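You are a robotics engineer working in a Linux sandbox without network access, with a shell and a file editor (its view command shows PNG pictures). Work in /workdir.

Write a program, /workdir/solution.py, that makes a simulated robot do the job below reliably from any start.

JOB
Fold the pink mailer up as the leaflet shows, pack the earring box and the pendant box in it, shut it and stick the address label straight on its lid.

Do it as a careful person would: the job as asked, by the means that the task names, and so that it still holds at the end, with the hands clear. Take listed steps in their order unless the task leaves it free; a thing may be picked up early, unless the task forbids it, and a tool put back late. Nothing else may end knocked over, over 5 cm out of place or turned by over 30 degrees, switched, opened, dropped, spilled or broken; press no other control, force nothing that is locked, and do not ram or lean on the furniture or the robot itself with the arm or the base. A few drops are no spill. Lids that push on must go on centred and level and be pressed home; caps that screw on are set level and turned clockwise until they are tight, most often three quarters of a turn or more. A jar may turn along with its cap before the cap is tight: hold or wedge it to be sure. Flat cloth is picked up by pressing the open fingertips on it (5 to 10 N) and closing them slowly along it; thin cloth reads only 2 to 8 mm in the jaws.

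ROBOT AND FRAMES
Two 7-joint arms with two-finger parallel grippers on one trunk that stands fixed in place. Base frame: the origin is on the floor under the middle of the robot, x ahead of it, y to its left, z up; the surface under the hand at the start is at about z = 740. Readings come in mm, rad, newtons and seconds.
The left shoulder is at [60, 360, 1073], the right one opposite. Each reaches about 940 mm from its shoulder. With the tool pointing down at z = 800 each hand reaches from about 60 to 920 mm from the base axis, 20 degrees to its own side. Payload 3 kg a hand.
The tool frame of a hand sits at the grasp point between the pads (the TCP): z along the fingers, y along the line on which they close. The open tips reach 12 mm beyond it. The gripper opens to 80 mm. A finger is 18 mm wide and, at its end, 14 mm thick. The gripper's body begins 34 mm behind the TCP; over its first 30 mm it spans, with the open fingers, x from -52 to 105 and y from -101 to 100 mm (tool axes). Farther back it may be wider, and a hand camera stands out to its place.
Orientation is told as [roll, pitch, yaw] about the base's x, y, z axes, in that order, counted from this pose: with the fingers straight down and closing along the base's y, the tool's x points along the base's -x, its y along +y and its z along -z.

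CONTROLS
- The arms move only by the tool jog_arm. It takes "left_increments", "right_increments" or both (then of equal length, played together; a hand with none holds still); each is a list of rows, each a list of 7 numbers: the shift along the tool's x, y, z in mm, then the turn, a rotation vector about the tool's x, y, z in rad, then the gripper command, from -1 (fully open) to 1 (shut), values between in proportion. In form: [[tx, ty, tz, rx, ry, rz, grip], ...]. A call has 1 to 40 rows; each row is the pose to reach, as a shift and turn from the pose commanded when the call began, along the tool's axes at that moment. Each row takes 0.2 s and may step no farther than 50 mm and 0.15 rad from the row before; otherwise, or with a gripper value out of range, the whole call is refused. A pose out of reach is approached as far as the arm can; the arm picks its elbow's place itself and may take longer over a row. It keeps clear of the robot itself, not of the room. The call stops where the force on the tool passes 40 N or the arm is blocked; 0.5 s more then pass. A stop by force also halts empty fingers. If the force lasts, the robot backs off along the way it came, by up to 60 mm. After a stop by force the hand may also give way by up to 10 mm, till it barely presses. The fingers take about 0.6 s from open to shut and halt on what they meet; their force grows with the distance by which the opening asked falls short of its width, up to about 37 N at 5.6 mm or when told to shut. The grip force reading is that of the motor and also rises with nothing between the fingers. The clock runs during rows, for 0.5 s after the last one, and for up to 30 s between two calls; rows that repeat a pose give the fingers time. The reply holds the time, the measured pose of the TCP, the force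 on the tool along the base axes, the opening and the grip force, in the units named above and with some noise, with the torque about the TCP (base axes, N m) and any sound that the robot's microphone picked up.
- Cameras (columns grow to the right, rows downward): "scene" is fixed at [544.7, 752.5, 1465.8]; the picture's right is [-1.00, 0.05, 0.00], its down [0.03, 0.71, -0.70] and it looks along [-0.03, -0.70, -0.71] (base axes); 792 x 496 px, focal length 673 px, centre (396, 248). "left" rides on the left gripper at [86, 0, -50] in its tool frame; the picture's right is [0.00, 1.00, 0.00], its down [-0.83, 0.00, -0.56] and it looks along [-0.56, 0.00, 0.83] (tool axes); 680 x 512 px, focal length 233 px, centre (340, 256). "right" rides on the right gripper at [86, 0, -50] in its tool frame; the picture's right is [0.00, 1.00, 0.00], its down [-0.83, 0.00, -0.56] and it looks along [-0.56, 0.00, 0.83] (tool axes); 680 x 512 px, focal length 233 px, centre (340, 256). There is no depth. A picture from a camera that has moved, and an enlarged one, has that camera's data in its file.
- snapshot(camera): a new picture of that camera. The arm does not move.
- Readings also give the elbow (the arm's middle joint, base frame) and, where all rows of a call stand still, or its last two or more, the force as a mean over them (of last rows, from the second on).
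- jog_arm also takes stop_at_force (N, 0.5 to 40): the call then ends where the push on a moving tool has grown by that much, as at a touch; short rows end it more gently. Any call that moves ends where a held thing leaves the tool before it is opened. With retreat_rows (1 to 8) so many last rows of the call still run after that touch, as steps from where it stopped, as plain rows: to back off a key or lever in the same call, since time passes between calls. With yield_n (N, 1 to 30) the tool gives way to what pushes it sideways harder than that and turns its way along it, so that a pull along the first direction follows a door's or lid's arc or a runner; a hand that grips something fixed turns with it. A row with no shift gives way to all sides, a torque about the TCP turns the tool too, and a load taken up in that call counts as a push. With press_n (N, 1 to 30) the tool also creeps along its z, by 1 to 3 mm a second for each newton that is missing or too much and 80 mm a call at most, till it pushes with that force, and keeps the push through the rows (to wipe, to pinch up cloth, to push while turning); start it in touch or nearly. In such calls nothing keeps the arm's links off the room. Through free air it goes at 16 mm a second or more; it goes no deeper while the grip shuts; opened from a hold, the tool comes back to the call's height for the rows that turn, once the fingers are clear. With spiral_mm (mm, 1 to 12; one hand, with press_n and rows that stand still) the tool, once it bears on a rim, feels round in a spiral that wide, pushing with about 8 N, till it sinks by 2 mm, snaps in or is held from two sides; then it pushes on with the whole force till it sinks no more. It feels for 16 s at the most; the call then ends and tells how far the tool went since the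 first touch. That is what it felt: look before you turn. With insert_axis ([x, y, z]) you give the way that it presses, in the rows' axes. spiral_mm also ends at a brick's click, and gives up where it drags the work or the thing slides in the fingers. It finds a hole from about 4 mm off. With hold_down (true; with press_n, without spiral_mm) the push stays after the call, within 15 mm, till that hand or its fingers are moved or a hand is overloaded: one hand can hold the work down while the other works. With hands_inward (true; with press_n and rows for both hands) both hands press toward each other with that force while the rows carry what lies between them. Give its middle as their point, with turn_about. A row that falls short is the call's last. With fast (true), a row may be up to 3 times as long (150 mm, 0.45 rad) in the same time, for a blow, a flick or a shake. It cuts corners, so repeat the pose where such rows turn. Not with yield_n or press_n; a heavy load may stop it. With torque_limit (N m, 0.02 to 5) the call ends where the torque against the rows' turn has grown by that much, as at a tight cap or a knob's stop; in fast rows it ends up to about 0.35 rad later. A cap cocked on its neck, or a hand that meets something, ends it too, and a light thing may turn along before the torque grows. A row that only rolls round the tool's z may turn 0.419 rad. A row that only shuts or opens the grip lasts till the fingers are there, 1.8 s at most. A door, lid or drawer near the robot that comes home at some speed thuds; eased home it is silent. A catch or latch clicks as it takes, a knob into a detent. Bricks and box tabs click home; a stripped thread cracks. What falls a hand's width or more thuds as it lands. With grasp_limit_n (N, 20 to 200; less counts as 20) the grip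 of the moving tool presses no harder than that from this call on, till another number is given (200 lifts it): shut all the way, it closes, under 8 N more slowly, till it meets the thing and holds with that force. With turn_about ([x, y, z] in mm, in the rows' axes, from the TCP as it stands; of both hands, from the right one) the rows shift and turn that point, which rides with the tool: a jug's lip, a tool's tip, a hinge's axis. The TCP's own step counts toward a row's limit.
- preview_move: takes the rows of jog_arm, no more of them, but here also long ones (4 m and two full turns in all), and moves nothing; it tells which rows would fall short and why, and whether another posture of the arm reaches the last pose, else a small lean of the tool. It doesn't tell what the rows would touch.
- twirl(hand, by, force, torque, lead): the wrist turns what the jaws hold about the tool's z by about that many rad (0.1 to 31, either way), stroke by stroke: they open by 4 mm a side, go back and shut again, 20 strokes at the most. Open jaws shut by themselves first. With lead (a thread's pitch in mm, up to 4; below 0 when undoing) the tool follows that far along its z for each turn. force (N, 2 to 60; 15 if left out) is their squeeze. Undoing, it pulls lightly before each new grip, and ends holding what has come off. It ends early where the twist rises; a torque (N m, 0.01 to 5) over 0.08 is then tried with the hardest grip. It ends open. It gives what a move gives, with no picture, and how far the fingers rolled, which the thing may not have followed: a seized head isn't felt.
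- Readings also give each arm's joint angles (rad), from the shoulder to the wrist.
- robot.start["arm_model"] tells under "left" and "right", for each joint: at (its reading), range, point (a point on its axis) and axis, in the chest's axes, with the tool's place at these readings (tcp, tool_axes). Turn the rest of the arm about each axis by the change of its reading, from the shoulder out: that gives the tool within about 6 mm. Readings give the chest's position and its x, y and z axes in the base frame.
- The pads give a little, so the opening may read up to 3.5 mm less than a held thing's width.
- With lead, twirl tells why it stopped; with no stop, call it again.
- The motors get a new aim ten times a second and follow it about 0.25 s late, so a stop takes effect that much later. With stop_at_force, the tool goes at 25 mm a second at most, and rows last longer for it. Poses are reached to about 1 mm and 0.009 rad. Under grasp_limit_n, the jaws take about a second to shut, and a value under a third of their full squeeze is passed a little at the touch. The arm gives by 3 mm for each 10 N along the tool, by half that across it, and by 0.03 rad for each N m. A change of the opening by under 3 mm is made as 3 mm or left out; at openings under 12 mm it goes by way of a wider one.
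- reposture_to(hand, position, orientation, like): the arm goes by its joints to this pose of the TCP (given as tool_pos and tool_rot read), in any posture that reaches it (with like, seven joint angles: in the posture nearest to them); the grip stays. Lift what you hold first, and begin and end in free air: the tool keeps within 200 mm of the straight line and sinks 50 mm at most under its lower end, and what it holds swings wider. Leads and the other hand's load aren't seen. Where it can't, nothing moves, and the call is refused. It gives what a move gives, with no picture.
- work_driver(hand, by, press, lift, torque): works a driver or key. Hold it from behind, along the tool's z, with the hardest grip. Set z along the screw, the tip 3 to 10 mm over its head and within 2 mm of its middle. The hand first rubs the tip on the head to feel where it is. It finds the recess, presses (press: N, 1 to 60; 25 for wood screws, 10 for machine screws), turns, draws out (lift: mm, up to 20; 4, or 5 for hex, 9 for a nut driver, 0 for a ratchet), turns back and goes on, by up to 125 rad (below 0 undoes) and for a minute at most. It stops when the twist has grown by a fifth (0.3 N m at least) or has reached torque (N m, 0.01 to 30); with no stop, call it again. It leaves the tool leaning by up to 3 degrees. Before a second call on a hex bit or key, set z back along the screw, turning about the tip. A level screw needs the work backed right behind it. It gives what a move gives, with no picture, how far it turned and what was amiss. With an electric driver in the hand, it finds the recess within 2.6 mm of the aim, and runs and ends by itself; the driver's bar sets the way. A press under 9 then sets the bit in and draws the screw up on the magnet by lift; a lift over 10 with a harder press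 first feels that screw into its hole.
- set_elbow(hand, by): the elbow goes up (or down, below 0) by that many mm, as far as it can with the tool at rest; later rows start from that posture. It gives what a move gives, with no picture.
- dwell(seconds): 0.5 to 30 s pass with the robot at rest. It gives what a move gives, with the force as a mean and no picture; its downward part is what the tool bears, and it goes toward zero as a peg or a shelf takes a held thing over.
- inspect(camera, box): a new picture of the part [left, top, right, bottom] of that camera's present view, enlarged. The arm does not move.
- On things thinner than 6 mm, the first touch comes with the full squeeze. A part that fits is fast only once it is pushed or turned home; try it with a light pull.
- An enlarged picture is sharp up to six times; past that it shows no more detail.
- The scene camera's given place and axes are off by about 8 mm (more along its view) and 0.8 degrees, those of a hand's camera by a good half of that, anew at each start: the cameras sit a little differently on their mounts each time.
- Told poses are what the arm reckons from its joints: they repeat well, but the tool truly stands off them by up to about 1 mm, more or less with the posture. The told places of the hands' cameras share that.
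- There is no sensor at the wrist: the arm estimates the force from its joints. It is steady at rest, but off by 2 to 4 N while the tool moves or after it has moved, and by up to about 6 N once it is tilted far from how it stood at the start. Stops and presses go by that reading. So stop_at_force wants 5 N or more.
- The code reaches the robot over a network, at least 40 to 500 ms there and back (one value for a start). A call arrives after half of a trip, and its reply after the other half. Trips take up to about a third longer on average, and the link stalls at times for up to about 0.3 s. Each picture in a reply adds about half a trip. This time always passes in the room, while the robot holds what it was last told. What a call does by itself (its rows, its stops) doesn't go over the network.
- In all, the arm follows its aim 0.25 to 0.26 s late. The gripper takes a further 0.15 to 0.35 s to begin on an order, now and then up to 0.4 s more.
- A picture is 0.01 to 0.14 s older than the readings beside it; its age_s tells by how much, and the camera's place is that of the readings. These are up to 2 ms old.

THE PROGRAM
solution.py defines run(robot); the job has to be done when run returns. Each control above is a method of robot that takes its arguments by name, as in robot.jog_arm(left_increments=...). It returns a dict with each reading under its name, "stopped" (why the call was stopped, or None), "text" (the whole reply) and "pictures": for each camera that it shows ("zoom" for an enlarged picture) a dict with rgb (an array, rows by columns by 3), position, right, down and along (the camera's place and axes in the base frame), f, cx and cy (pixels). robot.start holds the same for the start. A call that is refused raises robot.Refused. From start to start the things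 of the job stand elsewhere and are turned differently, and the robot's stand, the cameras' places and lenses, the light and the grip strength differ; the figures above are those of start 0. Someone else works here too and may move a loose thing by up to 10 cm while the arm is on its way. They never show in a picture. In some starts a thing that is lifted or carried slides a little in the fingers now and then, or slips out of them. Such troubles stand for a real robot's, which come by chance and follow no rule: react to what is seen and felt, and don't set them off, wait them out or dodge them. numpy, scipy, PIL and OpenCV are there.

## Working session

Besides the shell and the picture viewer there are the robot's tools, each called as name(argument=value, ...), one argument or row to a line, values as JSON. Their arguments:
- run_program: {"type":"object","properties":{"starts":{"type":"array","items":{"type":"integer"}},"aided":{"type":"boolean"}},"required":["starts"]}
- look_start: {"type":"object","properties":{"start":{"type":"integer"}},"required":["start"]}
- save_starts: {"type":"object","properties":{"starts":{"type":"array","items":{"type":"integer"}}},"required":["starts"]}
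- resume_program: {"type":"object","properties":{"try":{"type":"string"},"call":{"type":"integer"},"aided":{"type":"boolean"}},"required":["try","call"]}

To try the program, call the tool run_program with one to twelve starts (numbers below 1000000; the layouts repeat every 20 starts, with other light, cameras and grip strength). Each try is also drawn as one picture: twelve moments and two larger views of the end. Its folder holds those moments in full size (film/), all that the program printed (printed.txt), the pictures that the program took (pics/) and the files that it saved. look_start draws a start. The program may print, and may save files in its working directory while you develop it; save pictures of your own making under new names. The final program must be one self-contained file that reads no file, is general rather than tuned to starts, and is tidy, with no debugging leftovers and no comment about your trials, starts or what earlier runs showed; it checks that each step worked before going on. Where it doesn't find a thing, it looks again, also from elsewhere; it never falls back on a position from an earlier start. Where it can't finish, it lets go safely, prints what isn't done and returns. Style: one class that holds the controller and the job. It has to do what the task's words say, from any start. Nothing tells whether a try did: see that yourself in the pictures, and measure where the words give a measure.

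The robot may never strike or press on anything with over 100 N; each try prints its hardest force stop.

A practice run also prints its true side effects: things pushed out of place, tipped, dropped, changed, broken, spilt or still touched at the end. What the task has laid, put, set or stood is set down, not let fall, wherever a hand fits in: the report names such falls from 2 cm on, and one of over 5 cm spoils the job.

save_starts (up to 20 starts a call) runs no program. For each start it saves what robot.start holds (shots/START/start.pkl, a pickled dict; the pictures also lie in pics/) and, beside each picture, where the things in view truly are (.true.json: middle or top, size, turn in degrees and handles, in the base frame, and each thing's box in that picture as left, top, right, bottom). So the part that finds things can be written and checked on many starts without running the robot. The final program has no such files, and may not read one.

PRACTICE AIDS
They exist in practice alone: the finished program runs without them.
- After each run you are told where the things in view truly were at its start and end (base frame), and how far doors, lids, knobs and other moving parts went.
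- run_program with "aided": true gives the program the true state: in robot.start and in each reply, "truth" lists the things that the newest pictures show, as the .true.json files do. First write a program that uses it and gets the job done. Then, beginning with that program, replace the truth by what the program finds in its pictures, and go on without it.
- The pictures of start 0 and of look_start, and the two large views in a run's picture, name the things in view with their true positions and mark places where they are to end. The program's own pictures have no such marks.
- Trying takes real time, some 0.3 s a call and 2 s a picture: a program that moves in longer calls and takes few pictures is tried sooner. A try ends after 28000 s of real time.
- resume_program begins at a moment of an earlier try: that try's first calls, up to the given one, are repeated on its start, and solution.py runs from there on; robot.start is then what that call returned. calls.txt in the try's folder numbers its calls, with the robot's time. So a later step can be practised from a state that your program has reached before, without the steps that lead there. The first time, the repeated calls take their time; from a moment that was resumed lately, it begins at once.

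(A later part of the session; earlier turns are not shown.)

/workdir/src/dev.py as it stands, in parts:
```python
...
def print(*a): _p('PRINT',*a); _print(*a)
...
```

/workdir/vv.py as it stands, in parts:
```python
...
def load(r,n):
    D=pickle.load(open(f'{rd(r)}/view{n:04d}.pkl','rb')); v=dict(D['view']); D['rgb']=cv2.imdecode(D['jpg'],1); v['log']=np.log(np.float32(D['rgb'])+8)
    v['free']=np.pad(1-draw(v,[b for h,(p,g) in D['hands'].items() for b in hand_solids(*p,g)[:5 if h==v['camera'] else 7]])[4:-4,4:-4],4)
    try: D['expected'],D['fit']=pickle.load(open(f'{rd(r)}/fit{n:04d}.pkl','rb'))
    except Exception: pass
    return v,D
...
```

run_program(
  starts=[1,2,3,4],
  aided=true,
)

```text
start 1: the program ran to its end; ended at 100 s after 53 calls; force stops 0; side effects: order box is still touched; order box front is still touched; order box right side is still touched; picture: runs/076_start1/film.png
truly, at the start (base frame, mm): pink mailer middle [489.0, -33.0, 741.0], turned -53.0 degrees; earring box middle [480.0, 288.0, 760.0], turned -89.0 degrees; pink mailer inside top [492.0, -31.0, 743.0], turned -53.0 degrees; pendant box middle [590.0, 290.0, 760.0], turned -89.0 degrees; address label middle [519.0, -320.0, 815.0], turned -108.0 degrees; pink mailer right front ear middle [484.0, -166.0, 741.0], turned to -0.0 degrees (shut 90.0, open 0.0); pink mailer right outer wall middle [557.0, -125.0, 741.0], turned to -0.0 degrees (shut 90.0, open 0.0); pink mailer right wall top middle [577.0, -152.0, 741.0], turned to 0.0 degrees (shut 90.0, open 0.0); pink mailer right inner wall middle [597.0, -179.0, 741.0], turned to 0.0 degrees (shut 90.0, open 0.0); label feeder middle [560.0, -333.0, 777.0], turned -108.0 degrees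; pink mailer front wall middle [421.0, -84.0, 741.0], turned to 0.0 degrees (shut 90.0, open 0.0); pink mailer right back ear middle [617.0, -67.0, 741.0], turned to 0.0 degrees (shut 90.0, open 0.0); order board middle [540.0, 289.0, 745.0], turned -89.0 degrees; pink mailer back wall middle [556.0, 17.0, 741.0], turned to -0.0 degrees (shut 90.0, open 0.0); pink mailer left front ear middle [360.0, 0.0, 741.0], turned to -0.0 degrees (shut 90.0, open 0.0); pink mailer right lid wing middle [679.0, -9.0, 741.0], turned to 0.0 degrees (shut 90.0, open 0.0)
truly, at the end (base frame, mm): pink mailer middle [432.0, 0.0, 742.0], turned -83.0 degrees; earring box middle [480.0, 288.0, 760.0], turned -89.0 degrees; pink mailer inside top [436.0, 1.0, 743.0], turned -83.0 degrees; pendant box middle [590.0, 290.0, 760.0], turned -89.0 degrees; pink mailer right outer wall middle [446.0, -113.0, 741.0], turned to -0.0 degrees (shut 90.0, open 0.0); pink mailer right back ear middle [527.0, -92.0, 742.0], turned to 0.0 degrees (shut 90.0, open 0.0); pink mailer left front ear middle [346.0, 94.0, 763.0], turned to 0.0 degrees (shut 90.0, open 0.0); pink mailer right wall top middle [450.0, -146.0, 741.0], turned to 0.2 degrees (shut 90.0, open 0.0); pink mailer front wall middle [358.0, -9.0, 764.0], turned to 46.9 degrees (shut 90.0, open 0.0); pink mailer right inner wall middle [454.0, -179.0, 742.0], turned to 0.0 degrees (shut 90.0, open 0.0); pink mailer back wall middle [516.0, 11.0, 742.0], turned to 0.0 degrees (shut 90.0, open 0.0); pink mailer right front ear middle [372.0, -111.0, 763.0], turned to 0.0 degrees (shut 90.0, open 0.0); pink mailer left outer wall middle [418.0, 114.0, 742.0], turned to 0.0 degrees (shut 90.0, open 0.0); pink mailer right lid wing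 middle [610.0, -73.0, 742.0], turned to 0.0 degrees (shut 90.0, open 0.0); pink mailer left wall top middle [414.0, 147.0, 742.0], turned to 0.0 degrees (shut 90.0, open 0.0); pink mailer lid middle [599.0, 21.0, 742.0], turned to 0.1 degrees (shut 90.0, open 0.0)
truly, parts that move: pink mailer right front ear turns from 90 (shut) to 0 (open) degrees: -0 at the start, -0 to -0 on the way, 0 at the end; pink mailer right outer wall turns from 90 (shut) to 0 (open) degrees: -0 at the start, -0 to -0 on the way, -0 at the end; pink mailer right wall top turns from 90 (shut) to 0 (open) degrees: 0 at the start, 0 to 0.2 on the way, 0.2 at the end; pink mailer right inner wall turns from 90 (shut) to 0 (open) degrees: 0 at the start, 0 to 0 on the way, 0 at the end; pink mailer front wall turns from 90 (shut) to 0 (open) degrees: 0 at the start, 0 to 46.9 on the way, 46.9 at the end; pink mailer right back ear turns from 90 (shut) to 0 (open) degrees: 0 at the start, 0 to 0 on the way, 0 at the end; pink mailer back wall turns from 90 (shut) to 0 (open) degrees: -0 at the start, -0 to -0 on the way, 0 at the end; pink mailer left front ear turns from 90 (shut) to 0 (open) degrees: -0 at the start, -0 to -0 on the way, 0 at the end
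Could not fold the front wall up: the left hand falls 15.0 mm short
Not done: fold the front wall up; fold the right front ear in; fold the right back ear in; fold the left front ear in; fold the left back ear in; crease the left wall; raise the back wall and lock the left wall; turn the right back ear in again; lock the right wall; set the mailer square; pack the pendant box; pack the earring box; fold the tuck flap and the right lid wing; fold the left lid wing; shut the lid; stick the label on; press the label down

start 2: the program ran to its end; ended at 116 s after 78 calls; force stops 0; side effects: order box is still touched; order box front is still touched; order box right side is still touched; picture: runs/076_start2/film.png
truly, at the start (base frame, mm): pink mailer middle [476.0, -40.0, 741.0], turned -73.0 degrees; earring box middle [490.0, 332.0, 760.0], turned -98.0 degrees; pink mailer inside top [480.0, -39.0, 743.0], turned -73.0 degrees; pendant box middle [599.0, 317.0, 760.0], turned -98.0 degrees; address label middle [546.0, -328.0, 815.0], turned -65.0 degrees; label feeder middle [585.0, -311.0, 777.0], turned -65.0 degrees; order board middle [549.0, 324.0, 745.0], turned -98.0 degrees; pink mailer right inner wall middle [530.0, -213.0, 741.0], turned to 0.0 degrees (shut 90.0, open 0.0); pink mailer right wall top middle [520.0, -181.0, 741.0], turned to 0.0 degrees (shut 90.0, open 0.0); pink mailer right back ear middle [586.0, -114.0, 741.0], turned to 0.0 degrees (shut 90.0, open 0.0); pink mailer right outer wall middle [510.0, -149.0, 741.0], turned to -0.0 degrees (shut 90.0, open 0.0); pink mailer left inner wall middle [422.0, 133.0, 741.0], turned to 0.0 degrees (shut 90.0, open 0.0); pink mailer right lid wing middle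 [664.0, -79.0, 741.0], turned to 0.0 degrees (shut 90.0, open 0.0); pink mailer left wall top middle [431.0, 101.0, 741.0], turned to 0.0 degrees (shut 90.0, open 0.0); pink mailer left back ear middle [524.0, 84.0, 741.0], turned to 0.0 degrees (shut 90.0, open 0.0); pink mailer right front ear middle [428.0, -164.0, 741.0], turned to -0.0 degrees (shut 90.0, open 0.0)
truly, at the end (base frame, mm): pink mailer middle [433.0, -2.0, 742.0], turned -85.0 degrees; earring box middle [490.0, 332.0, 760.0], turned -98.0 degrees; pink mailer inside top [437.0, -2.0, 743.0], turned -85.0 degrees; pendant box middle [599.0, 317.0, 760.0], turned -98.0 degrees; pink mailer right outer wall middle [443.0, -116.0, 741.0], turned to -0.0 degrees (shut 90.0, open 0.0); pink mailer left front ear middle [372.0, 96.0, 771.0], turned to 0.0 degrees (shut 90.0, open 0.0); pink mailer right back ear middle [525.0, -99.0, 742.0], turned to 0.0 degrees (shut 90.0, open 0.0); pink mailer front wall middle [381.0, -7.0, 772.0], turned to 92.6 degrees (shut 90.0, open 0.0); pink mailer right wall top middle [446.0, -150.0, 741.0], turned to 0.1 degrees (shut 90.0, open 0.0); pink mailer right front ear middle [390.0, -110.0, 771.0], turned to 0.0 degrees (shut 90.0, open 0.0); pink mailer right inner wall middle [449.0, -183.0, 742.0], turned to 0.0 degrees (shut 90.0, open 0.0); pink mailer back wall middle [518.0, 5.0, 742.0], turned to 0.0 degrees (shut 90.0, open 0.0); pink mailer left outer wall middle [424.0, 111.0, 742.0], turned to 0.0 degrees (shut 90.0, open 0.0); pink mailer left wall top middle [421.0, 145.0, 742.0], turned to 0.0 degrees (shut 90.0, open 0.0); pink mailer right lid wing middle [609.0, -82.0, 742.0], turned to 0.0 degrees (shut 90.0, open 0.0); pink mailer left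 inner wall middle [418.0, 178.0, 742.0], turned to 0.0 degrees (shut 90.0, open 0.0)
truly, parts that move: pink mailer right inner wall turns from 90 (shut) to 0 (open) degrees: 0 at the start, 0 to 0 on the way, 0 at the end; pink mailer right wall top turns from 90 (shut) to 0 (open) degrees: 0 at the start, 0 to 0.1 on the way, 0.1 at the end; pink mailer right back ear turns from 90 (shut) to 0 (open) degrees: 0 at the start, 0 to 0 on the way, 0 at the end; pink mailer right outer wall turns from 90 (shut) to 0 (open) degrees: -0 at the start, -0 to -0 on the way, -0 at the end; pink mailer left inner wall turns from 90 (shut) to 0 (open) degrees: 0 at the start, 0 to 0 on the way, 0 at the end; pink mailer right lid wing turns from 90 (shut) to 0 (open) degrees: 0 at the start, 0 to 0 on the way, 0 at the end; pink mailer left wall top turns from 90 (shut) to 0 (open) degrees: 0 at the start, 0 to 0 on the way, 0 at the end; pink mailer left back ear turns from 90 (shut) to 0 (open) degrees: 0 at the start, 0 to 0 on the way, 0 at the end
Could not fold the front wall up: the left hand falls 15.0 mm short
Not done: fold the front wall up; fold the right front ear in; fold the right back ear in; fold the left front ear in; fold the left back ear in; crease the left wall; raise the back wall and lock the left wall; turn the right back ear in again; lock the right wall; set the mailer square; pack the pendant box; pack the earring box; fold the tuck flap and the right lid wing; fold the left lid wing; shut the lid; stick the label on; press the label down

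start 3: the program ran to its end; ended at 109 s after 66 calls; force stops 0; side effects: order box is still touched; order box front is still touched; order box right side is still touched; picture: runs/076_start3/film.png
truly, at the start (base frame, mm): pink mailer middle [493.0, -17.0, 741.0], turned -85.0 degrees; earring box middle [504.0, 319.0, 760.0], turned -72.0 degrees; pink mailer inside top [497.0, -17.0, 743.0], turned -85.0 degrees; pendant box middle [609.0, 353.0, 760.0], turned -72.0 degrees; address label middle [529.0, -309.0, 815.0], turned -62.0 degrees; pink mailer right back ear middle [585.0, -113.0, 741.0], turned to 0.0 degrees (shut 90.0, open 0.0); label feeder middle [567.0, -289.0, 777.0], turned -62.0 degrees; pink mailer right lid wing middle [669.0, -95.0, 741.0], turned to 0.0 degrees (shut 90.0, open 0.0); order board middle [561.0, 338.0, 745.0], turned -72.0 degrees; pink mailer right wall top middle [507.0, -165.0, 741.0], turned to 0.0 degrees (shut 90.0, open 0.0); pink mailer right outer wall middle [504.0, -131.0, 741.0], turned to -0.0 degrees (shut 90.0, open 0.0); pink mailer right inner wall middle [510.0, -198.0, 741.0], turned to 0.0 degrees (shut 90.0, open 0.0); pink mailer back wall middle [577.0, -9.0, 741.0], turned to -0.0 degrees (shut 90.0, open 0.0); pink mailer left inner wall middle [475.0, 163.0, 741.0], turned to 0.0 degrees (shut 90.0, open 0.0); pink mailer lid middle [659.0, -1.0, 741.0], turned to -0.0 degrees (shut 90.0, open 0.0); pink mailer left wall top middle [479.0, 130.0, 741.0], turned to 0.0 degrees (shut 90.0, open 0.0)
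truly, at the end (base frame, mm): pink mailer middle [432.0, -2.0, 741.0], turned -85.0 degrees; earring box middle [504.0, 319.0, 760.0], turned -72.0 degrees; pink mailer inside top [436.0, -2.0, 743.0], turned -85.0 degrees; pendant box middle [609.0, 353.0, 760.0], turned -72.0 degrees; pink mailer right outer wall middle [441.0, -116.0, 741.0], turned to -0.0 degrees (shut 90.0, open 0.0); pink mailer left front ear middle [389.0, 98.0, 763.0], turned to 0.0 degrees (shut 90.0, open 0.0); pink mailer right back ear middle [523.0, -99.0, 742.0], turned to 0.0 degrees (shut 90.0, open 0.0); pink mailer front wall middle [398.0, -5.0, 764.0], turned to 132.3 degrees (shut 90.0, open 0.0); pink mailer right front ear middle [406.0, -109.0, 763.0], turned to 0.0 degrees (shut 90.0, open 0.0); pink mailer right wall top middle [444.0, -150.0, 741.0], turned to 0.1 degrees (shut 90.0, open 0.0); pink mailer left outer wall middle [422.0, 111.0, 742.0], turned to 0.0 degrees (shut 90.0, open 0.0); pink mailer right inner wall middle [447.0, -183.0, 742.0], turned to 0.0 degrees (shut 90.0, open 0.0); pink mailer back wall middle [516.0, 5.0, 742.0], turned to 0.0 degrees (shut 90.0, open 0.0); pink mailer left wall top middle [419.0, 145.0, 742.0], turned to 0.0 degrees (shut 90.0, open 0.0); pink mailer left inner wall middle [416.0, 178.0, 742.0], turned to -0.0 degrees (shut 90.0, open 0.0); pink mailer left back ear middle [506.0, 108.0, 742.0], turned to 0.0 degrees (shut 90.0, open 0.0)
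truly, parts that move: pink mailer right back ear turns from 90 (shut) to 0 (open) degrees: 0 at the start, 0 to 0 on the way, 0 at the end; pink mailer right lid wing turns from 90 (shut) to 0 (open) degrees: 0 at the start, 0 to 0 on the way, 0 at the end; pink mailer right wall top turns from 90 (shut) to 0 (open) degrees: 0 at the start, 0 to 0.1 on the way, 0.1 at the end; pink mailer right outer wall turns from 90 (shut) to 0 (open) degrees: -0 at the start, -0 to -0 on the way, -0 at the end; pink mailer right inner wall turns from 90 (shut) to 0 (open) degrees: 0 at the start, 0 to 0 on the way, 0 at the end; pink mailer back wall turns from 90 (shut) to 0 (open) degrees: -0 at the start, -0 to -0 on the way, 0 at the end; pink mailer left inner wall turns from 90 (shut) to 0 (open) degrees: 0 at the start, 0 to 0 on the way, -0 at the end; pink mailer lid turns from 90 (shut) to 0 (open) degrees: -0 at the start, -0 to -0 on the way, 0 at the end
Could not fold the front wall up: the left hand falls 14.0 mm short
Not done: fold the front wall up; fold the right front ear in; fold the right back ear in; fold the left front ear in; fold the left back ear in; crease the left wall; raise the back wall and lock the left wall; turn the right back ear in again; lock the right wall; set the mailer square; pack the pendant box; pack the earring box; fold the tuck flap and the right lid wing; fold the left lid wing; shut the lid; stick the label on; press the label down

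start 4: the program ran to its end; ended at 118 s after 62 calls; force stops 0; side effects: order box is still touched; order box front is still touched; order box right side is still touched; picture: runs/076_start4/film.png
truly, at the start (base frame, mm): pink mailer middle [515.0, -1.0, 741.0], turned -78.0 degrees; earring box middle [508.0, 299.0, 760.0], turned -105.0 degrees; pink mailer inside top [519.0, 0.0, 743.0], turned -78.0 degrees; pendant box middle [614.0, 269.0, 760.0], turned -105.0 degrees; address label middle [561.0, -309.0, 815.0], turned -112.0 degrees; order board middle [566.0, 283.0, 745.0], turned -105.0 degrees; pink mailer left inner wall middle [478.0, 176.0, 741.0], turned to 0.0 degrees (shut 90.0, open 0.0); pink mailer left wall top middle [485.0, 144.0, 741.0], turned to 0.0 degrees (shut 90.0, open 0.0); pink mailer left back ear middle [575.0, 117.0, 741.0], turned to 0.0 degrees (shut 90.0, open 0.0); pink mailer left outer wall middle [492.0, 110.0, 741.0], turned to -0.0 degrees (shut 90.0, open 0.0); pink mailer left lid wing middle [660.0, 125.0, 741.0], turned to 0.0 degrees (shut 90.0, open 0.0); label feeder middle [601.0, -325.0, 777.0], turned -112.0 degrees; pink mailer left front ear middle [413.0, 84.0, 741.0], turned to -0.0 degrees (shut 90.0, open 0.0); pink mailer right inner wall middle [551.0, -179.0, 741.0], turned to 0.0 degrees (shut 90.0, open 0.0); pink mailer right wall top middle [544.0, -146.0, 741.0], turned to 0.0 degrees (shut 90.0, open 0.0); pink mailer back wall middle [598.0, 16.0, 741.0], turned to -0.0 degrees (shut 90.0, open 0.0)
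truly, at the end (base frame, mm): pink mailer middle [432.0, -2.0, 741.0], turned -85.0 degrees; earring box middle [508.0, 299.0, 760.0], turned -105.0 degrees; pink mailer inside top [436.0, -1.0, 743.0], turned -85.0 degrees; pendant box middle [614.0, 269.0, 760.0], turned -105.0 degrees; pink mailer right outer wall middle [442.0, -115.0, 741.0], turned to -0.0 degrees (shut 90.0, open 0.0); pink mailer left front ear middle [373.0, 97.0, 770.0], turned to 0.0 degrees (shut 90.0, open 0.0); pink mailer right back ear middle [524.0, -97.0, 742.0], turned to 0.0 degrees (shut 90.0, open 0.0); pink mailer front wall middle [382.0, -6.0, 771.0], turned to 98.4 degrees (shut 90.0, open 0.0); pink mailer right wall top middle [446.0, -149.0, 741.0], turned to 0.1 degrees (shut 90.0, open 0.0); pink mailer right front ear middle [392.0, -109.0, 770.0], turned to 0.0 degrees (shut 90.0, open 0.0); pink mailer right inner wall middle [449.0, -182.0, 742.0], turned to 0.0 degrees (shut 90.0, open 0.0); pink mailer left outer wall middle [421.0, 112.0, 742.0], turned to 0.0 degrees (shut 90.0, open 0.0); pink mailer back wall middle [516.0, 6.0, 742.0], turned to 0.0 degrees (shut 90.0, open 0.0); pink mailer left wall top middle [418.0, 146.0, 742.0], turned to -0.0 degrees (shut 90.0, open 0.0); pink mailer right lid wing middle [608.0, -80.0, 742.0], turned to 0.0 degrees (shut 90.0, open 0.0); pink mailer left inner wall middle [415.0, 179.0, 742.0], turned to -0.0 degrees (shut 90.0, open 0.0)
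truly, parts that move: pink mailer left inner wall turns from 90 (shut) to 0 (open) degrees: 0 at the start, 0 to 0 on the way, -0 at the end; pink mailer left wall top turns from 90 (shut) to 0 (open) degrees: 0 at the start, 0 to 0 on the way, -0 at the end; pink mailer left back ear turns from 90 (shut) to 0 (open) degrees: 0 at the start, 0 to 0 on the way, 0 at the end; pink mailer left outer wall turns from 90 (shut) to 0 (open) degrees: -0 at the start, -0 to -0 on the way, 0 at the end; pink mailer left lid wing turns from 90 (shut) to 0 (open) degrees: 0 at the start, 0 to 0 on the way, 0 at the end; pink mailer left front ear turns from 90 (shut) to 0 (open) degrees: -0 at the start, -0 to -0 on the way, 0 at the end; pink mailer right inner wall turns from 90 (shut) to 0 (open) degrees: 0 at the start, 0 to 0 on the way, 0 at the end; pink mailer right wall top turns from 90 (shut) to 0 (open) degrees: 0 at the start, 0 to 0.1 on the way, 0.1 at the end
Could not fold the front wall up: the left hand falls 15.0 mm short
Not done: fold the front wall up; fold the right front ear in; fold the right back ear in; fold the left front ear in; fold the left back ear in; crease the left wall; raise the back wall and lock the left wall; turn the right back ear in again; lock the right wall; set the mailer square; pack the pendant box; pack the earring box; fold the tuck flap and the right lid wing; fold the left lid wing; shut the lid; stick the label on; press the label down
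```

```bash
cd /workdir; for s in 1 3; do cat runs/076_start$s/log.txt | tail -22 | cut -c1-260; done
```

```text
 L#29 draw_near:841 r sh0.95 (490.1,-34.0,-53.2)±0.1 err[ 1.1 -1.  -0.2] tilt0
 m#30 draw_near:846 r[155.    0.   10.4] e[0.6 0.6 1. ] a0.2 F[0 1 0] g80.1 oF[ 0  0 -1] q4:0.87 
 m#31 draw_near:847 r[155.    0.    2.4] e[0.2 0.4 3.7] a0.2 F[ 1 -2  7] g80.1 oF[-1  1 -1] q4:0.88 
 m#32 haul:726,draw_near:849 r[  58.7 -123.6    2.4] e[0.1 1.6 3.1] a0.8 F[2 2 5] g80.1 oF[ 0 -1  2] q4:0.55 
 m#33 draw_near:850 r[155.    0.   10.4] e[-0.   0.3  0.5] a0.3 F[ 1  0 -1] g80.1 oF[ 0 -1  2] q4:0.55 
 m#34 draw_near:850 r[155.   0.  60.] e[0.3 0.5 0. ] a0.5 F[0 0 0] g80.1 oF[-1  0  0] q4:0.52 
 m#35 draw_near:840 r[110.   0. 150.] e[0.1 0.5 0.2] a0.2 F[ 1  0 -1] g80.1 oF[-1  0  1] q4:0.45 
 L#37 draw_near:841 r sh0.95 (428.7,-1.2,-81.9)±0.1 err[ 0.7 -0.2  0.1] tilt0
 m#38 draw_near:844 r[160.  -0. 140.] e[0.2 0.1 0. ] a0.2 F[0 0 0] g80.1 oF[0 0 2] q4:0.44 
=== 2 fold the front wall up #38 t=74
 m#39 fold_front_wall:873 l[-130.  -70.  120.] e[ 0.4 -1.   0.2] a0.1 F[-1  2  1] g0.0 oF[1 0 0] q4:0.22 
 m#40 fold_front_wall:874 r[ 85.  26. 130.] e[-0.1  0.1 -0.2] a0.1 F[0 1 0] g80.1 oF[-1  0  0] q4:0.62 
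 L#42 fold_front_wall:875 r sh0.87 (428.4,-1.1,-81.9)±0.1 err[ 0.4 -0.1  0.1] tilt0
 m#43 hold_down:715,fold_front_wall:876 r[85.  26.   8.2] e[ 0.5  0.6 -0.7] a0.1 F[0 1 1] g80.1 oF[ 0  1 -1] q4:0.77 
 m#44 hold_down:716,fold_front_wall:876 r[85.  26.  -3.3] e[-0.   0.9  7.4] a0.3 F[ 4 -6 19] g80.1 oF[-1  0 -1] q4:0.77 
 m#45 lift_edge:856,fold_front_wall:878 l[ -63.  -133.9    3.4] e[-0.1 -0.5 -0.2] a0.2 F[-2  1  0] g0.0 oF[ 3 -6 20] q4:0.36 
 m#46 lift_edge:857,fold_front_wall:878 l[ -63.  -133.9  -10.1] e[ 0.5 -0.3  0.6] a0.2 F[0 0 0] g0.0 oF[ 3 -6 19] q4:0.38 
 m#47 lift_edge:860,fold_front_wall:878 l[ -63.  -126.9  -10.1] e[-0.5 -0.8  0.8] a0.2 F[ 0  1 -1] g0.0 oF[ 4 -6 19] q4:0.39 
 m#50 lift_edge:868,fold_front_wall:878 l[ -64.3 -103.5   40.6] e[0. 0. 0.] a0.0 F[-4 -6 -1] g0.0 oF[ 2  2 16] q4:0.35  left hand out of reach, approached as far as the arm can: row 1 (row 1: the arm would meet the other arm; short by 15.0 mm and 0.0 rad)
PRINT Could not fold the front wall up: the left hand falls 15.0 mm short
PRINT Not done: fold the front wall up; fold the right front ear in; fold the right back ear in; fold the left front ear in; fold the left back ear in; crease the left wall; raise the back wall and lock the left wall; turn the right back ear in again; lock the
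mounts {'left': array([-4.2,  7.7, 10.7,  0.3,  0.6,  0.4]), 'right': array([ 2.2, -0.4,  4.5, -0.4,  0.6, -0. ])} t=98
 m#40 haul:726,draw_near:849 r[158.9  -5.6   2.4] e[-2.3  1.7  3.1] a0.4 F[-2  2  8] g79.6 oF[-2  0  0] q4:0.60 
 m#41 draw_near:850 r[155.   -0.   10.4] e[-0.3  0.1 -0.2] a0.2 F[1 0 0] g80.0 oF[-2  0  0] q4:0.59 
 m#42 draw_near:850 r[155.  -0.  60.] e[ 0.1  0.3 -0.3] a0.2 F[1 1 1] g80.0 oF[-2 -1  0] q4:0.55 
 m#43 draw_near:840 r[110.  -0. 150.] e[0.1 0.2 0.5] a0.3 F[ 0 -1  1] g80.0 oF[-1  0  1] q4:0.47 
 L#45 draw_near:841 r sh0.93 (428.1,-3.4,-84.3)±0.1 err[ 0.1  0.6 -0.3] tilt0
 m#46 draw_near:844 r[160.  -0. 140.] e[-0.2  0.8 -0.2] a0.2 F[1 0 1] g80.0 oF[-1  0  1] q4:0.42 
=== 2 fold the front wall up #46 t=76
 m#47 fold_front_wall:873 l[-130.  -70.  120.] e[-0.2  0.8 -0.8] a0.3 F[-1 -1  1] g0.0 oF[2 1 2] q4:0.23 
 m#48 fold_front_wall:874 r[ 85.  26. 130.] e[-0.3  0.1  0.1] a0.2 F[0 0 2] g80.0 oF[-1 -1  0] q4:0.60 
 L#50 fold_front_wall:875 r sh0.85 (428.6,-3.7,-84.3)±0.1 err[ 0.6  0.3 -0.3] tilt0
 m#51 hold_down:715,fold_front_wall:876 r[85.  26.   8.2] e[-0.6  0.5  0.3] a0.2 F[0 0 1] g80.0 oF[-1 -1  2] q4:0.74 
 m#52 hold_down:716,fold_front_wall:876 r[85.  26.  -3.3] e[-0.8  1.2  7.1] a0.2 F[ 4 -6 21] g80.0 oF[-1 -1  2] q4:0.74 
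 m#53 lift_edge:856,fold_front_wall:878 l[ -63.  -133.9    3.4] e[-0.3  0.  -0.3] a0.2 F[-1 -1  0] g0.0 oF[ 2 -4 20] q4:0.36 
 m#54 lift_edge:857,fold_front_wall:878 l[ -63.  -133.9  -10.1] e[-1.  -0.1 -0.5] a0.2 F[-1 -1  0] g0.0 oF[ 3 -4 20] q4:0.38 
 m#55 lift_edge:860,fold_front_wall:878 l[ -63.  -126.9  -10.1] e[-0.2  0.2  0.2] a0.2 F[-1  0 -1] g0.0 oF[ 3 -4 20] q4:0.39 
 m#56 lift_edge:860,fold_front_wall:878 l[ -63.  -125.7  -10.1] e[-0.5 -0.4 -0.2] a0.2 F[-3 -2  0] g0.0 oF[ 3 -4 19] q4:0.39 
 m#57 lift_edge:860,fold_front_wall:878 l[ -63.  -124.7  -10.1] e[-1.  -0.2 -0.5] a0.3 F[-3 -3  0] g0.0 oF[ 2 -2 20] q4:0.39 
 m#58 lift_edge:860,fold_front_wall:878 l[ -63.  -123.7  -10.1] e[-1.  -1.1 -0.5] a0.3 F[-2 -3  0] g0.0 oF[ 3 -2 20] q4:0.39 
 m#63 lift_edge:868,fold_front_wall:878 l[-63.1 -33.2  34.3] e[0. 0. 0.] a0.0 F[1 1 4] g0.0 oF[ 1  1 18] q4:0.56  left hand out of reach, approached as far as the arm can: row 1 (row 1: the arm would meet the other arm; short by 14.0 mm and 0.0 rad)
PRINT Could not fold the front wall up: the left hand falls 14.0 mm short
PRINT Not done: fold the front wall up; fold the right front ear in; fold the right back ear in; fold the left front ear in; fold the left back ear in; crease the left wall; raise the back wall and lock the left wall; turn the right back ear in again; lock the
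mounts {'left': array([-1.6, -0.5, -2.8,  0.6,  0. , -0. ]), 'right': array([ 4.5, -3. ,  1.7, -0.1, -0. ,  0.5])} t=108
```

```bash
cd /workdir; ls runs/076_start3 runs/076_start3/pics | head -70; tail -5 runs/076_start3/calls.txt | cut -c1-400; grep -n "fold_front_wall" runs/064_start0/log.txt | cut -c1-200
```

```text
runs/076_start3:
calls.txt
film
film.png
fit0029.pkl
fit0037.pkl
fit0045.pkl
fit0050.pkl
log.txt
pics
printed.txt
solution.py
states.pkl
track.pkl
view0004.pkl
view0007.pkl
view0010.pkl
view0013.pkl
view0016.pkl
view0019.pkl
view0022.pkl
view0025.pkl
view0029.pkl
view0037.pkl
view0045.pkl
view0050.pkl

runs/076_start3/pics:
000_left.json
000_left.png
000_right.json
000_right.png
000_scene.json
000_scene.png
004_left.json
004_left.png
008_left.json
008_left.png
012_left.json
012_left.png
016_left.json
016_left.png
020_right.json
020_right.png
023_right.json
023_right.png
027_right.json
027_right.png
031_right.json
031_right.png
036_right.json
036_right.png
047_right.json
047_right.png
056_right.json
056_right.png
063_right.json
063_right.png
080_left.json
080_left.png
081_right.json
081_right.png
082_scene.json
082_scene.png
62 107.2 s jog_arm
63 108.0 s jog_arm
64 108.1 s snapshot
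65 108.3 s snapshot
66 108.6 s snapshot
```

```bash
cd /workdir; grep -lE "fold_front_wall|front wall up" runs/0[56]*/log.txt; for r in $(grep -lE "lift_edge.*fold_front_wall" runs/0[56]*/log.txt | tail -2); do echo $r; grep -E "fold_front_wall" $r | cut -c1-230; done
```

```text
runs/057_start0/log.txt
runs/059_start0/log.txt
runs/061_start0/log.txt
runs/062_start0/log.txt
runs/061_start0/log.txt
 m#39 fold_front_wall:796 l[-130.  -70.  120.] e[ 0.1 -0.1 -0.2] F[-1 -1  3] g0.0 oF[0 0 1] q4:0.22 
 m#40 fold_front_wall:797 r[ 85.  26. 130.] e[1.1 0.2 0.8] F[-1  1  2] g80.1 oF[-1 -2  2] q4:0.60 
 L#42 fold_front_wall:798 r sh0.94 (425.8,-4.9,-82.5)±0.1 err[-0.2 -0.9 -0.5] tilt0
 m#43 hold_down:631,fold_front_wall:799 r[85.  26.   8.2] e[-0.1  0.1  0.4] F[ 1 -1  1] g80.1 oF[-1 -1  2] q4:0.73 
 m#44 hold_down:632,fold_front_wall:799 r[85.  26.  -3.3] e[-0.2  0.3  7.6] F[ 4 -5 19] g80.1 oF[-2 -1  2] q4:0.73 
 m#45 lift_edge:779,fold_front_wall:801 l[ -63.  -133.9    3.4] e[-0.2 -0.2  0.1] F[-2 -1  2] g0.0 oF[ 3 -4 19] q4:0.35 
 m#46 lift_edge:780,fold_front_wall:801 l[ -63.  -133.9  -10.1] e[ 0.4 -0.4  0.4] F[-1 -1  2] g0.0 oF[ 3 -4 19] q4:0.36 
 m#47 lift_edge:783,fold_front_wall:801 l[ -63.  -126.9  -10.1] e[-0.  -0.5 -0.1] F[-1 -1  1] g0.0 oF[ 4 -4 19] q4:0.37 
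 m#49 lift_edge:791,fold_front_wall:801 l[-63.  -21.4  21.8] e[ 1.2 -0.5  6.4] F[-4 -7 16] g0.0 oF[ 2  1 18] q4:0.49 
 m#51 fold_front_wall:803 l[-63.  -89.   46.3] e[ 0.2 -0.3 -0.1] F[-2  0  2] g0.0 oF[ 2  1 17] q4:0.36 
 m#52 fold_front_wall:804 l[-63.  -89.   54.3] e[-0.2 -0.5 -0.4] F[-1  0 -1] g0.0 oF[ 2  0 18] q4:0.35 
 m#53 fold_front_wall:804 l[-63. -89. 130.] e[ 0.3 -0.4  0.5] F[-2  1  0] g0.0 oF[ 3  1 17] q4:0.32 
 m#54 fold_front_wall:805 r[85.  26.   4.7] e[ 0.1 -0.9 -0.2] F[0 0 2] g80.1 oF[-2  1  0] q4:0.73 
 m#55 fold_front_wall:805 r[ 85.  26. 130.] e[0.1 0.  0.2] F[-1  0  0] g80.1 oF[-2  1  0] q4:0.69 
 L#57 fold_front_wall:806 l sh0.90 (428.9,-4.1,-82.9)±0.4 err[ 0.9 -0.1  0.1] tilt0 fw*=76±0/87
runs/062_start0/log.txt
 m#39 fold_front_wall:809 l[-130.  -70.  120.] e[ 0.1 -0.1 -0.2] F[-1 -1  3] g0.0 oF[0 0 1] q4:0.22 
 m#40 fold_front_wall:810 r[ 85.  26. 130.] e[1.1 0.2 0.8] F[-1  1  2] g80.1 oF[-1 -2  2] q4:0.60 
 L#42 fold_front_wall:811 r sh0.88 (425.9,-4.8,-82.5)±0.1 err[-0.1 -0.8 -0.5] tilt0
 m#43 hold_down:646,fold_front_wall:812 r[85.  26.   8.2] e[-0.1 -0.1 -0.4] F[1 0 1] g80.1 oF[-1 -1  2] q4:0.74 
 m#44 hold_down:647,fold_front_wall:812 r[85.  26.  -3.3] e[-0.5  0.1  7.6] F[ 1 -6 20] g79.8 oF[-1 -1  2] q4:0.74 
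 m#45 lift_edge:792,fold_front_wall:814 l[ -63.  -133.9    3.4] e[-0.5 -0.6 -0.4] F[-1 -1  3] g0.0 oF[ 0 -6 20] q4:0.35 
 m#46 lift_edge:793,fold_front_wall:814 l[ -63.  -133.9  -10.1] e[-0.3 -0.2 -0.1] F[-2 -1  2] g0.0 oF[ 1 -5 19] q4:0.36 
 m#47 lift_edge:796,fold_front_wall:814 l[ -63.  -126.9  -10.1] e[ 0.3 -0.5  0.1] F[-1  0  1] g0.0 oF[ 1 -5 20] q4:0.37 
 m#49 lift_edge:804,fold_front_wall:814 l[-63.  -21.3  21.8] e[ 1.3 -0.5  6.5] F[-4 -7 16] g0.0 oF[ 2  1 18] q4:0.48 
 m#51 fold_front_wall:816 l[-63.  -89.   46.3] e[-0.1 -0.1  0.2] F[-1  0  2] g0.0 oF[ 2  0 18] q4:0.36 
 m#52 fold_front_wall:817 l[-63.  -89.   54.3] e[-0.4 -0.6  0. ] F[-2  0  0] g0.0 oF[ 2  0 19] q4:0.35 
 m#53 fold_front_wall:817 l[-63. -89. 130.] e[ 0.1 -0.8  0.8] F[-2  0  1] g0.0 oF[ 3  0 19] q4:0.32 
 m#54 fold_front_wall:818 r[85.  26.   4.7] e[ 0.3 -0.3 -0.1] F[1 0 2] g80.1 oF[-2  0  1] q4:0.73 
 m#55 fold_front_wall:818 r[ 85.  26. 130.] e[ 1.  -0.6 -0.1] F[-1 -1  1] g80.1 oF[-2  0  1] q4:0.69 
 L#57 fold_front_wall:819 l sh0.96 (428.1,-3.1,-83.0)±0.2 err[ 0.1  0.9 -0. ] tilt0 fw*=87±0/87 lfe*=-12±0/-13 rfe*=-15±12/-13
```

```bash
cd /workdir; cat kin.py | head -80; cat > /tmp/k.py <<'E'
import pickle,numpy as np
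np.set_printoptions(precision=2,suppress=True,linewidth=200)
for r in ['062_start0','076_start1','076_start2','076_start3','076_start4']:
    T=pickle.load(open(f'runs/{r}/track.pkl','rb'))
    print(r)
    for h in ('left','right'):
        t=[x for x in T if x[0]==2 and x[1]==h]
        print('  ',h,np.array(t[0][7]),np.array(t[2][7]))
E
cat k; ./k
```

```text
import pickle,numpy as np
from scipy.spatial.transform import Rotation as Rot
RESUME=None
exec(open('/workdir/base.py').read().replace('LOG=open("log.txt","w")','').replace('def print(','def print_('))
AM=pickle.load(open('/workdir/shots/17/start.pkl','rb'))['arm_model']; CH=V(0,0,1073)
def rod(a,t):
    K=np.array([[0,-a[2],a[1]],[a[2],0,-a[0]],[-a[1],a[0],0]]); return np.eye(3)+np.sin(t)*K+(1-np.cos(t))*K@K
def fk(h,q):
    m=AM[h]; R=np.eye(3); p=np.zeros(3); A=[];P=[]
    for i in range(7):
        a=V(*m['axis'][i]); a/=np.linalg.norm(a); c=V(*m['point'][i])
        A.append(R@a); P.append(R@c+p+CH); Q=rod(a,q[i]-m['at'][i]); p=R@(c-Q@c)+p; R=R@Q
    return R@V(*m['tcp'])+p+CH,R@np.array(m['tool_axes']).T,np.array(A),np.array(P)
def ik(h,p,R,q,n=40,center=.3):
    rg=np.array(AM[h]['range']); q=q.copy()
    for k in range(n):
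        x,Q,A,P=fk(h,q); e=np.r_[(p-x)/300,Rot.from_matrix(R@Q.T).as_rotvec()]
        J=np.r_[np.cross(A,x-P).T/300,A.T]; Ji=J.T@np.linalg.inv(J@J.T+1e-4*np.eye(6))
        g=np.exp(-(q-rg[:,0])/.25)-np.exp(-(rg[:,1]-q)/.25)
        dq=Ji@e+(np.eye(7)-Ji@J)@g*center*(k<n-5)
        q=np.clip(q+dq*min(1,.3/max(1e-9,np.abs(dq).max())),rg[:,0],rg[:,1])
    return q,np.linalg.norm(e),np.minimum(q-rg[:,0],rg[:,1]-q)
def follow(h,poses,O=(400,-10,740),yaw=-90,show=True,n=25):
    M=rz(yaw); q=V(*AM[h]['at']); x,Q,_,_=fk(h,q); out=[]
    for j,(t,R) in enumerate(poses):
        R=M@R; p=V(*O)+M@V(*t)-12*R[:,2]
        a,b=split(h,Q),split(h,R); m=int(np.linalg.norm(b-a)/.3)+1
        for k in range(1,m+1): q,e,mg=ik(h,x+(p-x)*k/m,join(a+(b-a)*k/m),q,n)
        x,Q=p,R; out.append(mg.min() if e<.01 else -e)
        if show: print(j,q.round(2),'err %.3f margin %.2f j%d'%(e,mg.min(),mg.argmin()+1),'yaw %.0f'%np.degrees(b[3]))
    return out
np.set_printoptions(precision=2)
#!/bin/bash
cd /workdir; PYTHONPATH=/workdir:$PYTHONPATH python3 /tmp/k.py
062_start0
   left [ 0.88 -0.1  -0.17  2.82 -0.05  0.42 -0.68] [ 1.18  0.44 -0.27  2.68 -0.55 -0.02  0.05]
   right [0.57 0.15 0.02 2.44 0.   0.55 0.46] [0.57 0.51 0.02 2.3  0.11 0.46 0.35]
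076_start1
   left [ 0.7  -0.1   0.02  2.82  0.    0.42 -0.72] [ 1.11  0.43 -0.24  2.66 -0.73  0.    0.2 ]
   right [ 1.06  0.18 -0.45  2.42  0.14  0.56  0.36] [ 0.92  0.55 -0.29  2.27  0.45  0.51  0.11]
076_start2
   left [ 0.69 -0.09  0.01  2.81 -0.    0.42 -0.77] [ 1.12  0.44 -0.26  2.67 -0.71 -0.01  0.13]
   right [ 0.86  0.15 -0.25  2.44  0.07  0.55  0.45] [ 0.74  0.52 -0.13  2.3   0.3   0.47  0.25]
076_start3
   left [ 0.69 -0.09  0.    2.81  0.    0.41 -0.78] [ 1.13  0.44 -0.27  2.67 -0.72 -0.02  0.13]
   right [ 0.71  0.15 -0.1   2.44  0.02  0.55  0.48] [ 0.7   0.51 -0.09  2.3   0.25  0.46  0.28]
076_start4
   left [ 0.7  -0.1   0.01  2.81 -0.01  0.42 -0.75] [ 1.14  0.44 -0.28  2.67 -0.73 -0.01  0.16]
   right [ 0.83  0.15 -0.23  2.44  0.05  0.55  0.45] [ 0.73  0.51 -0.12  2.3   0.28  0.46  0.26]
```

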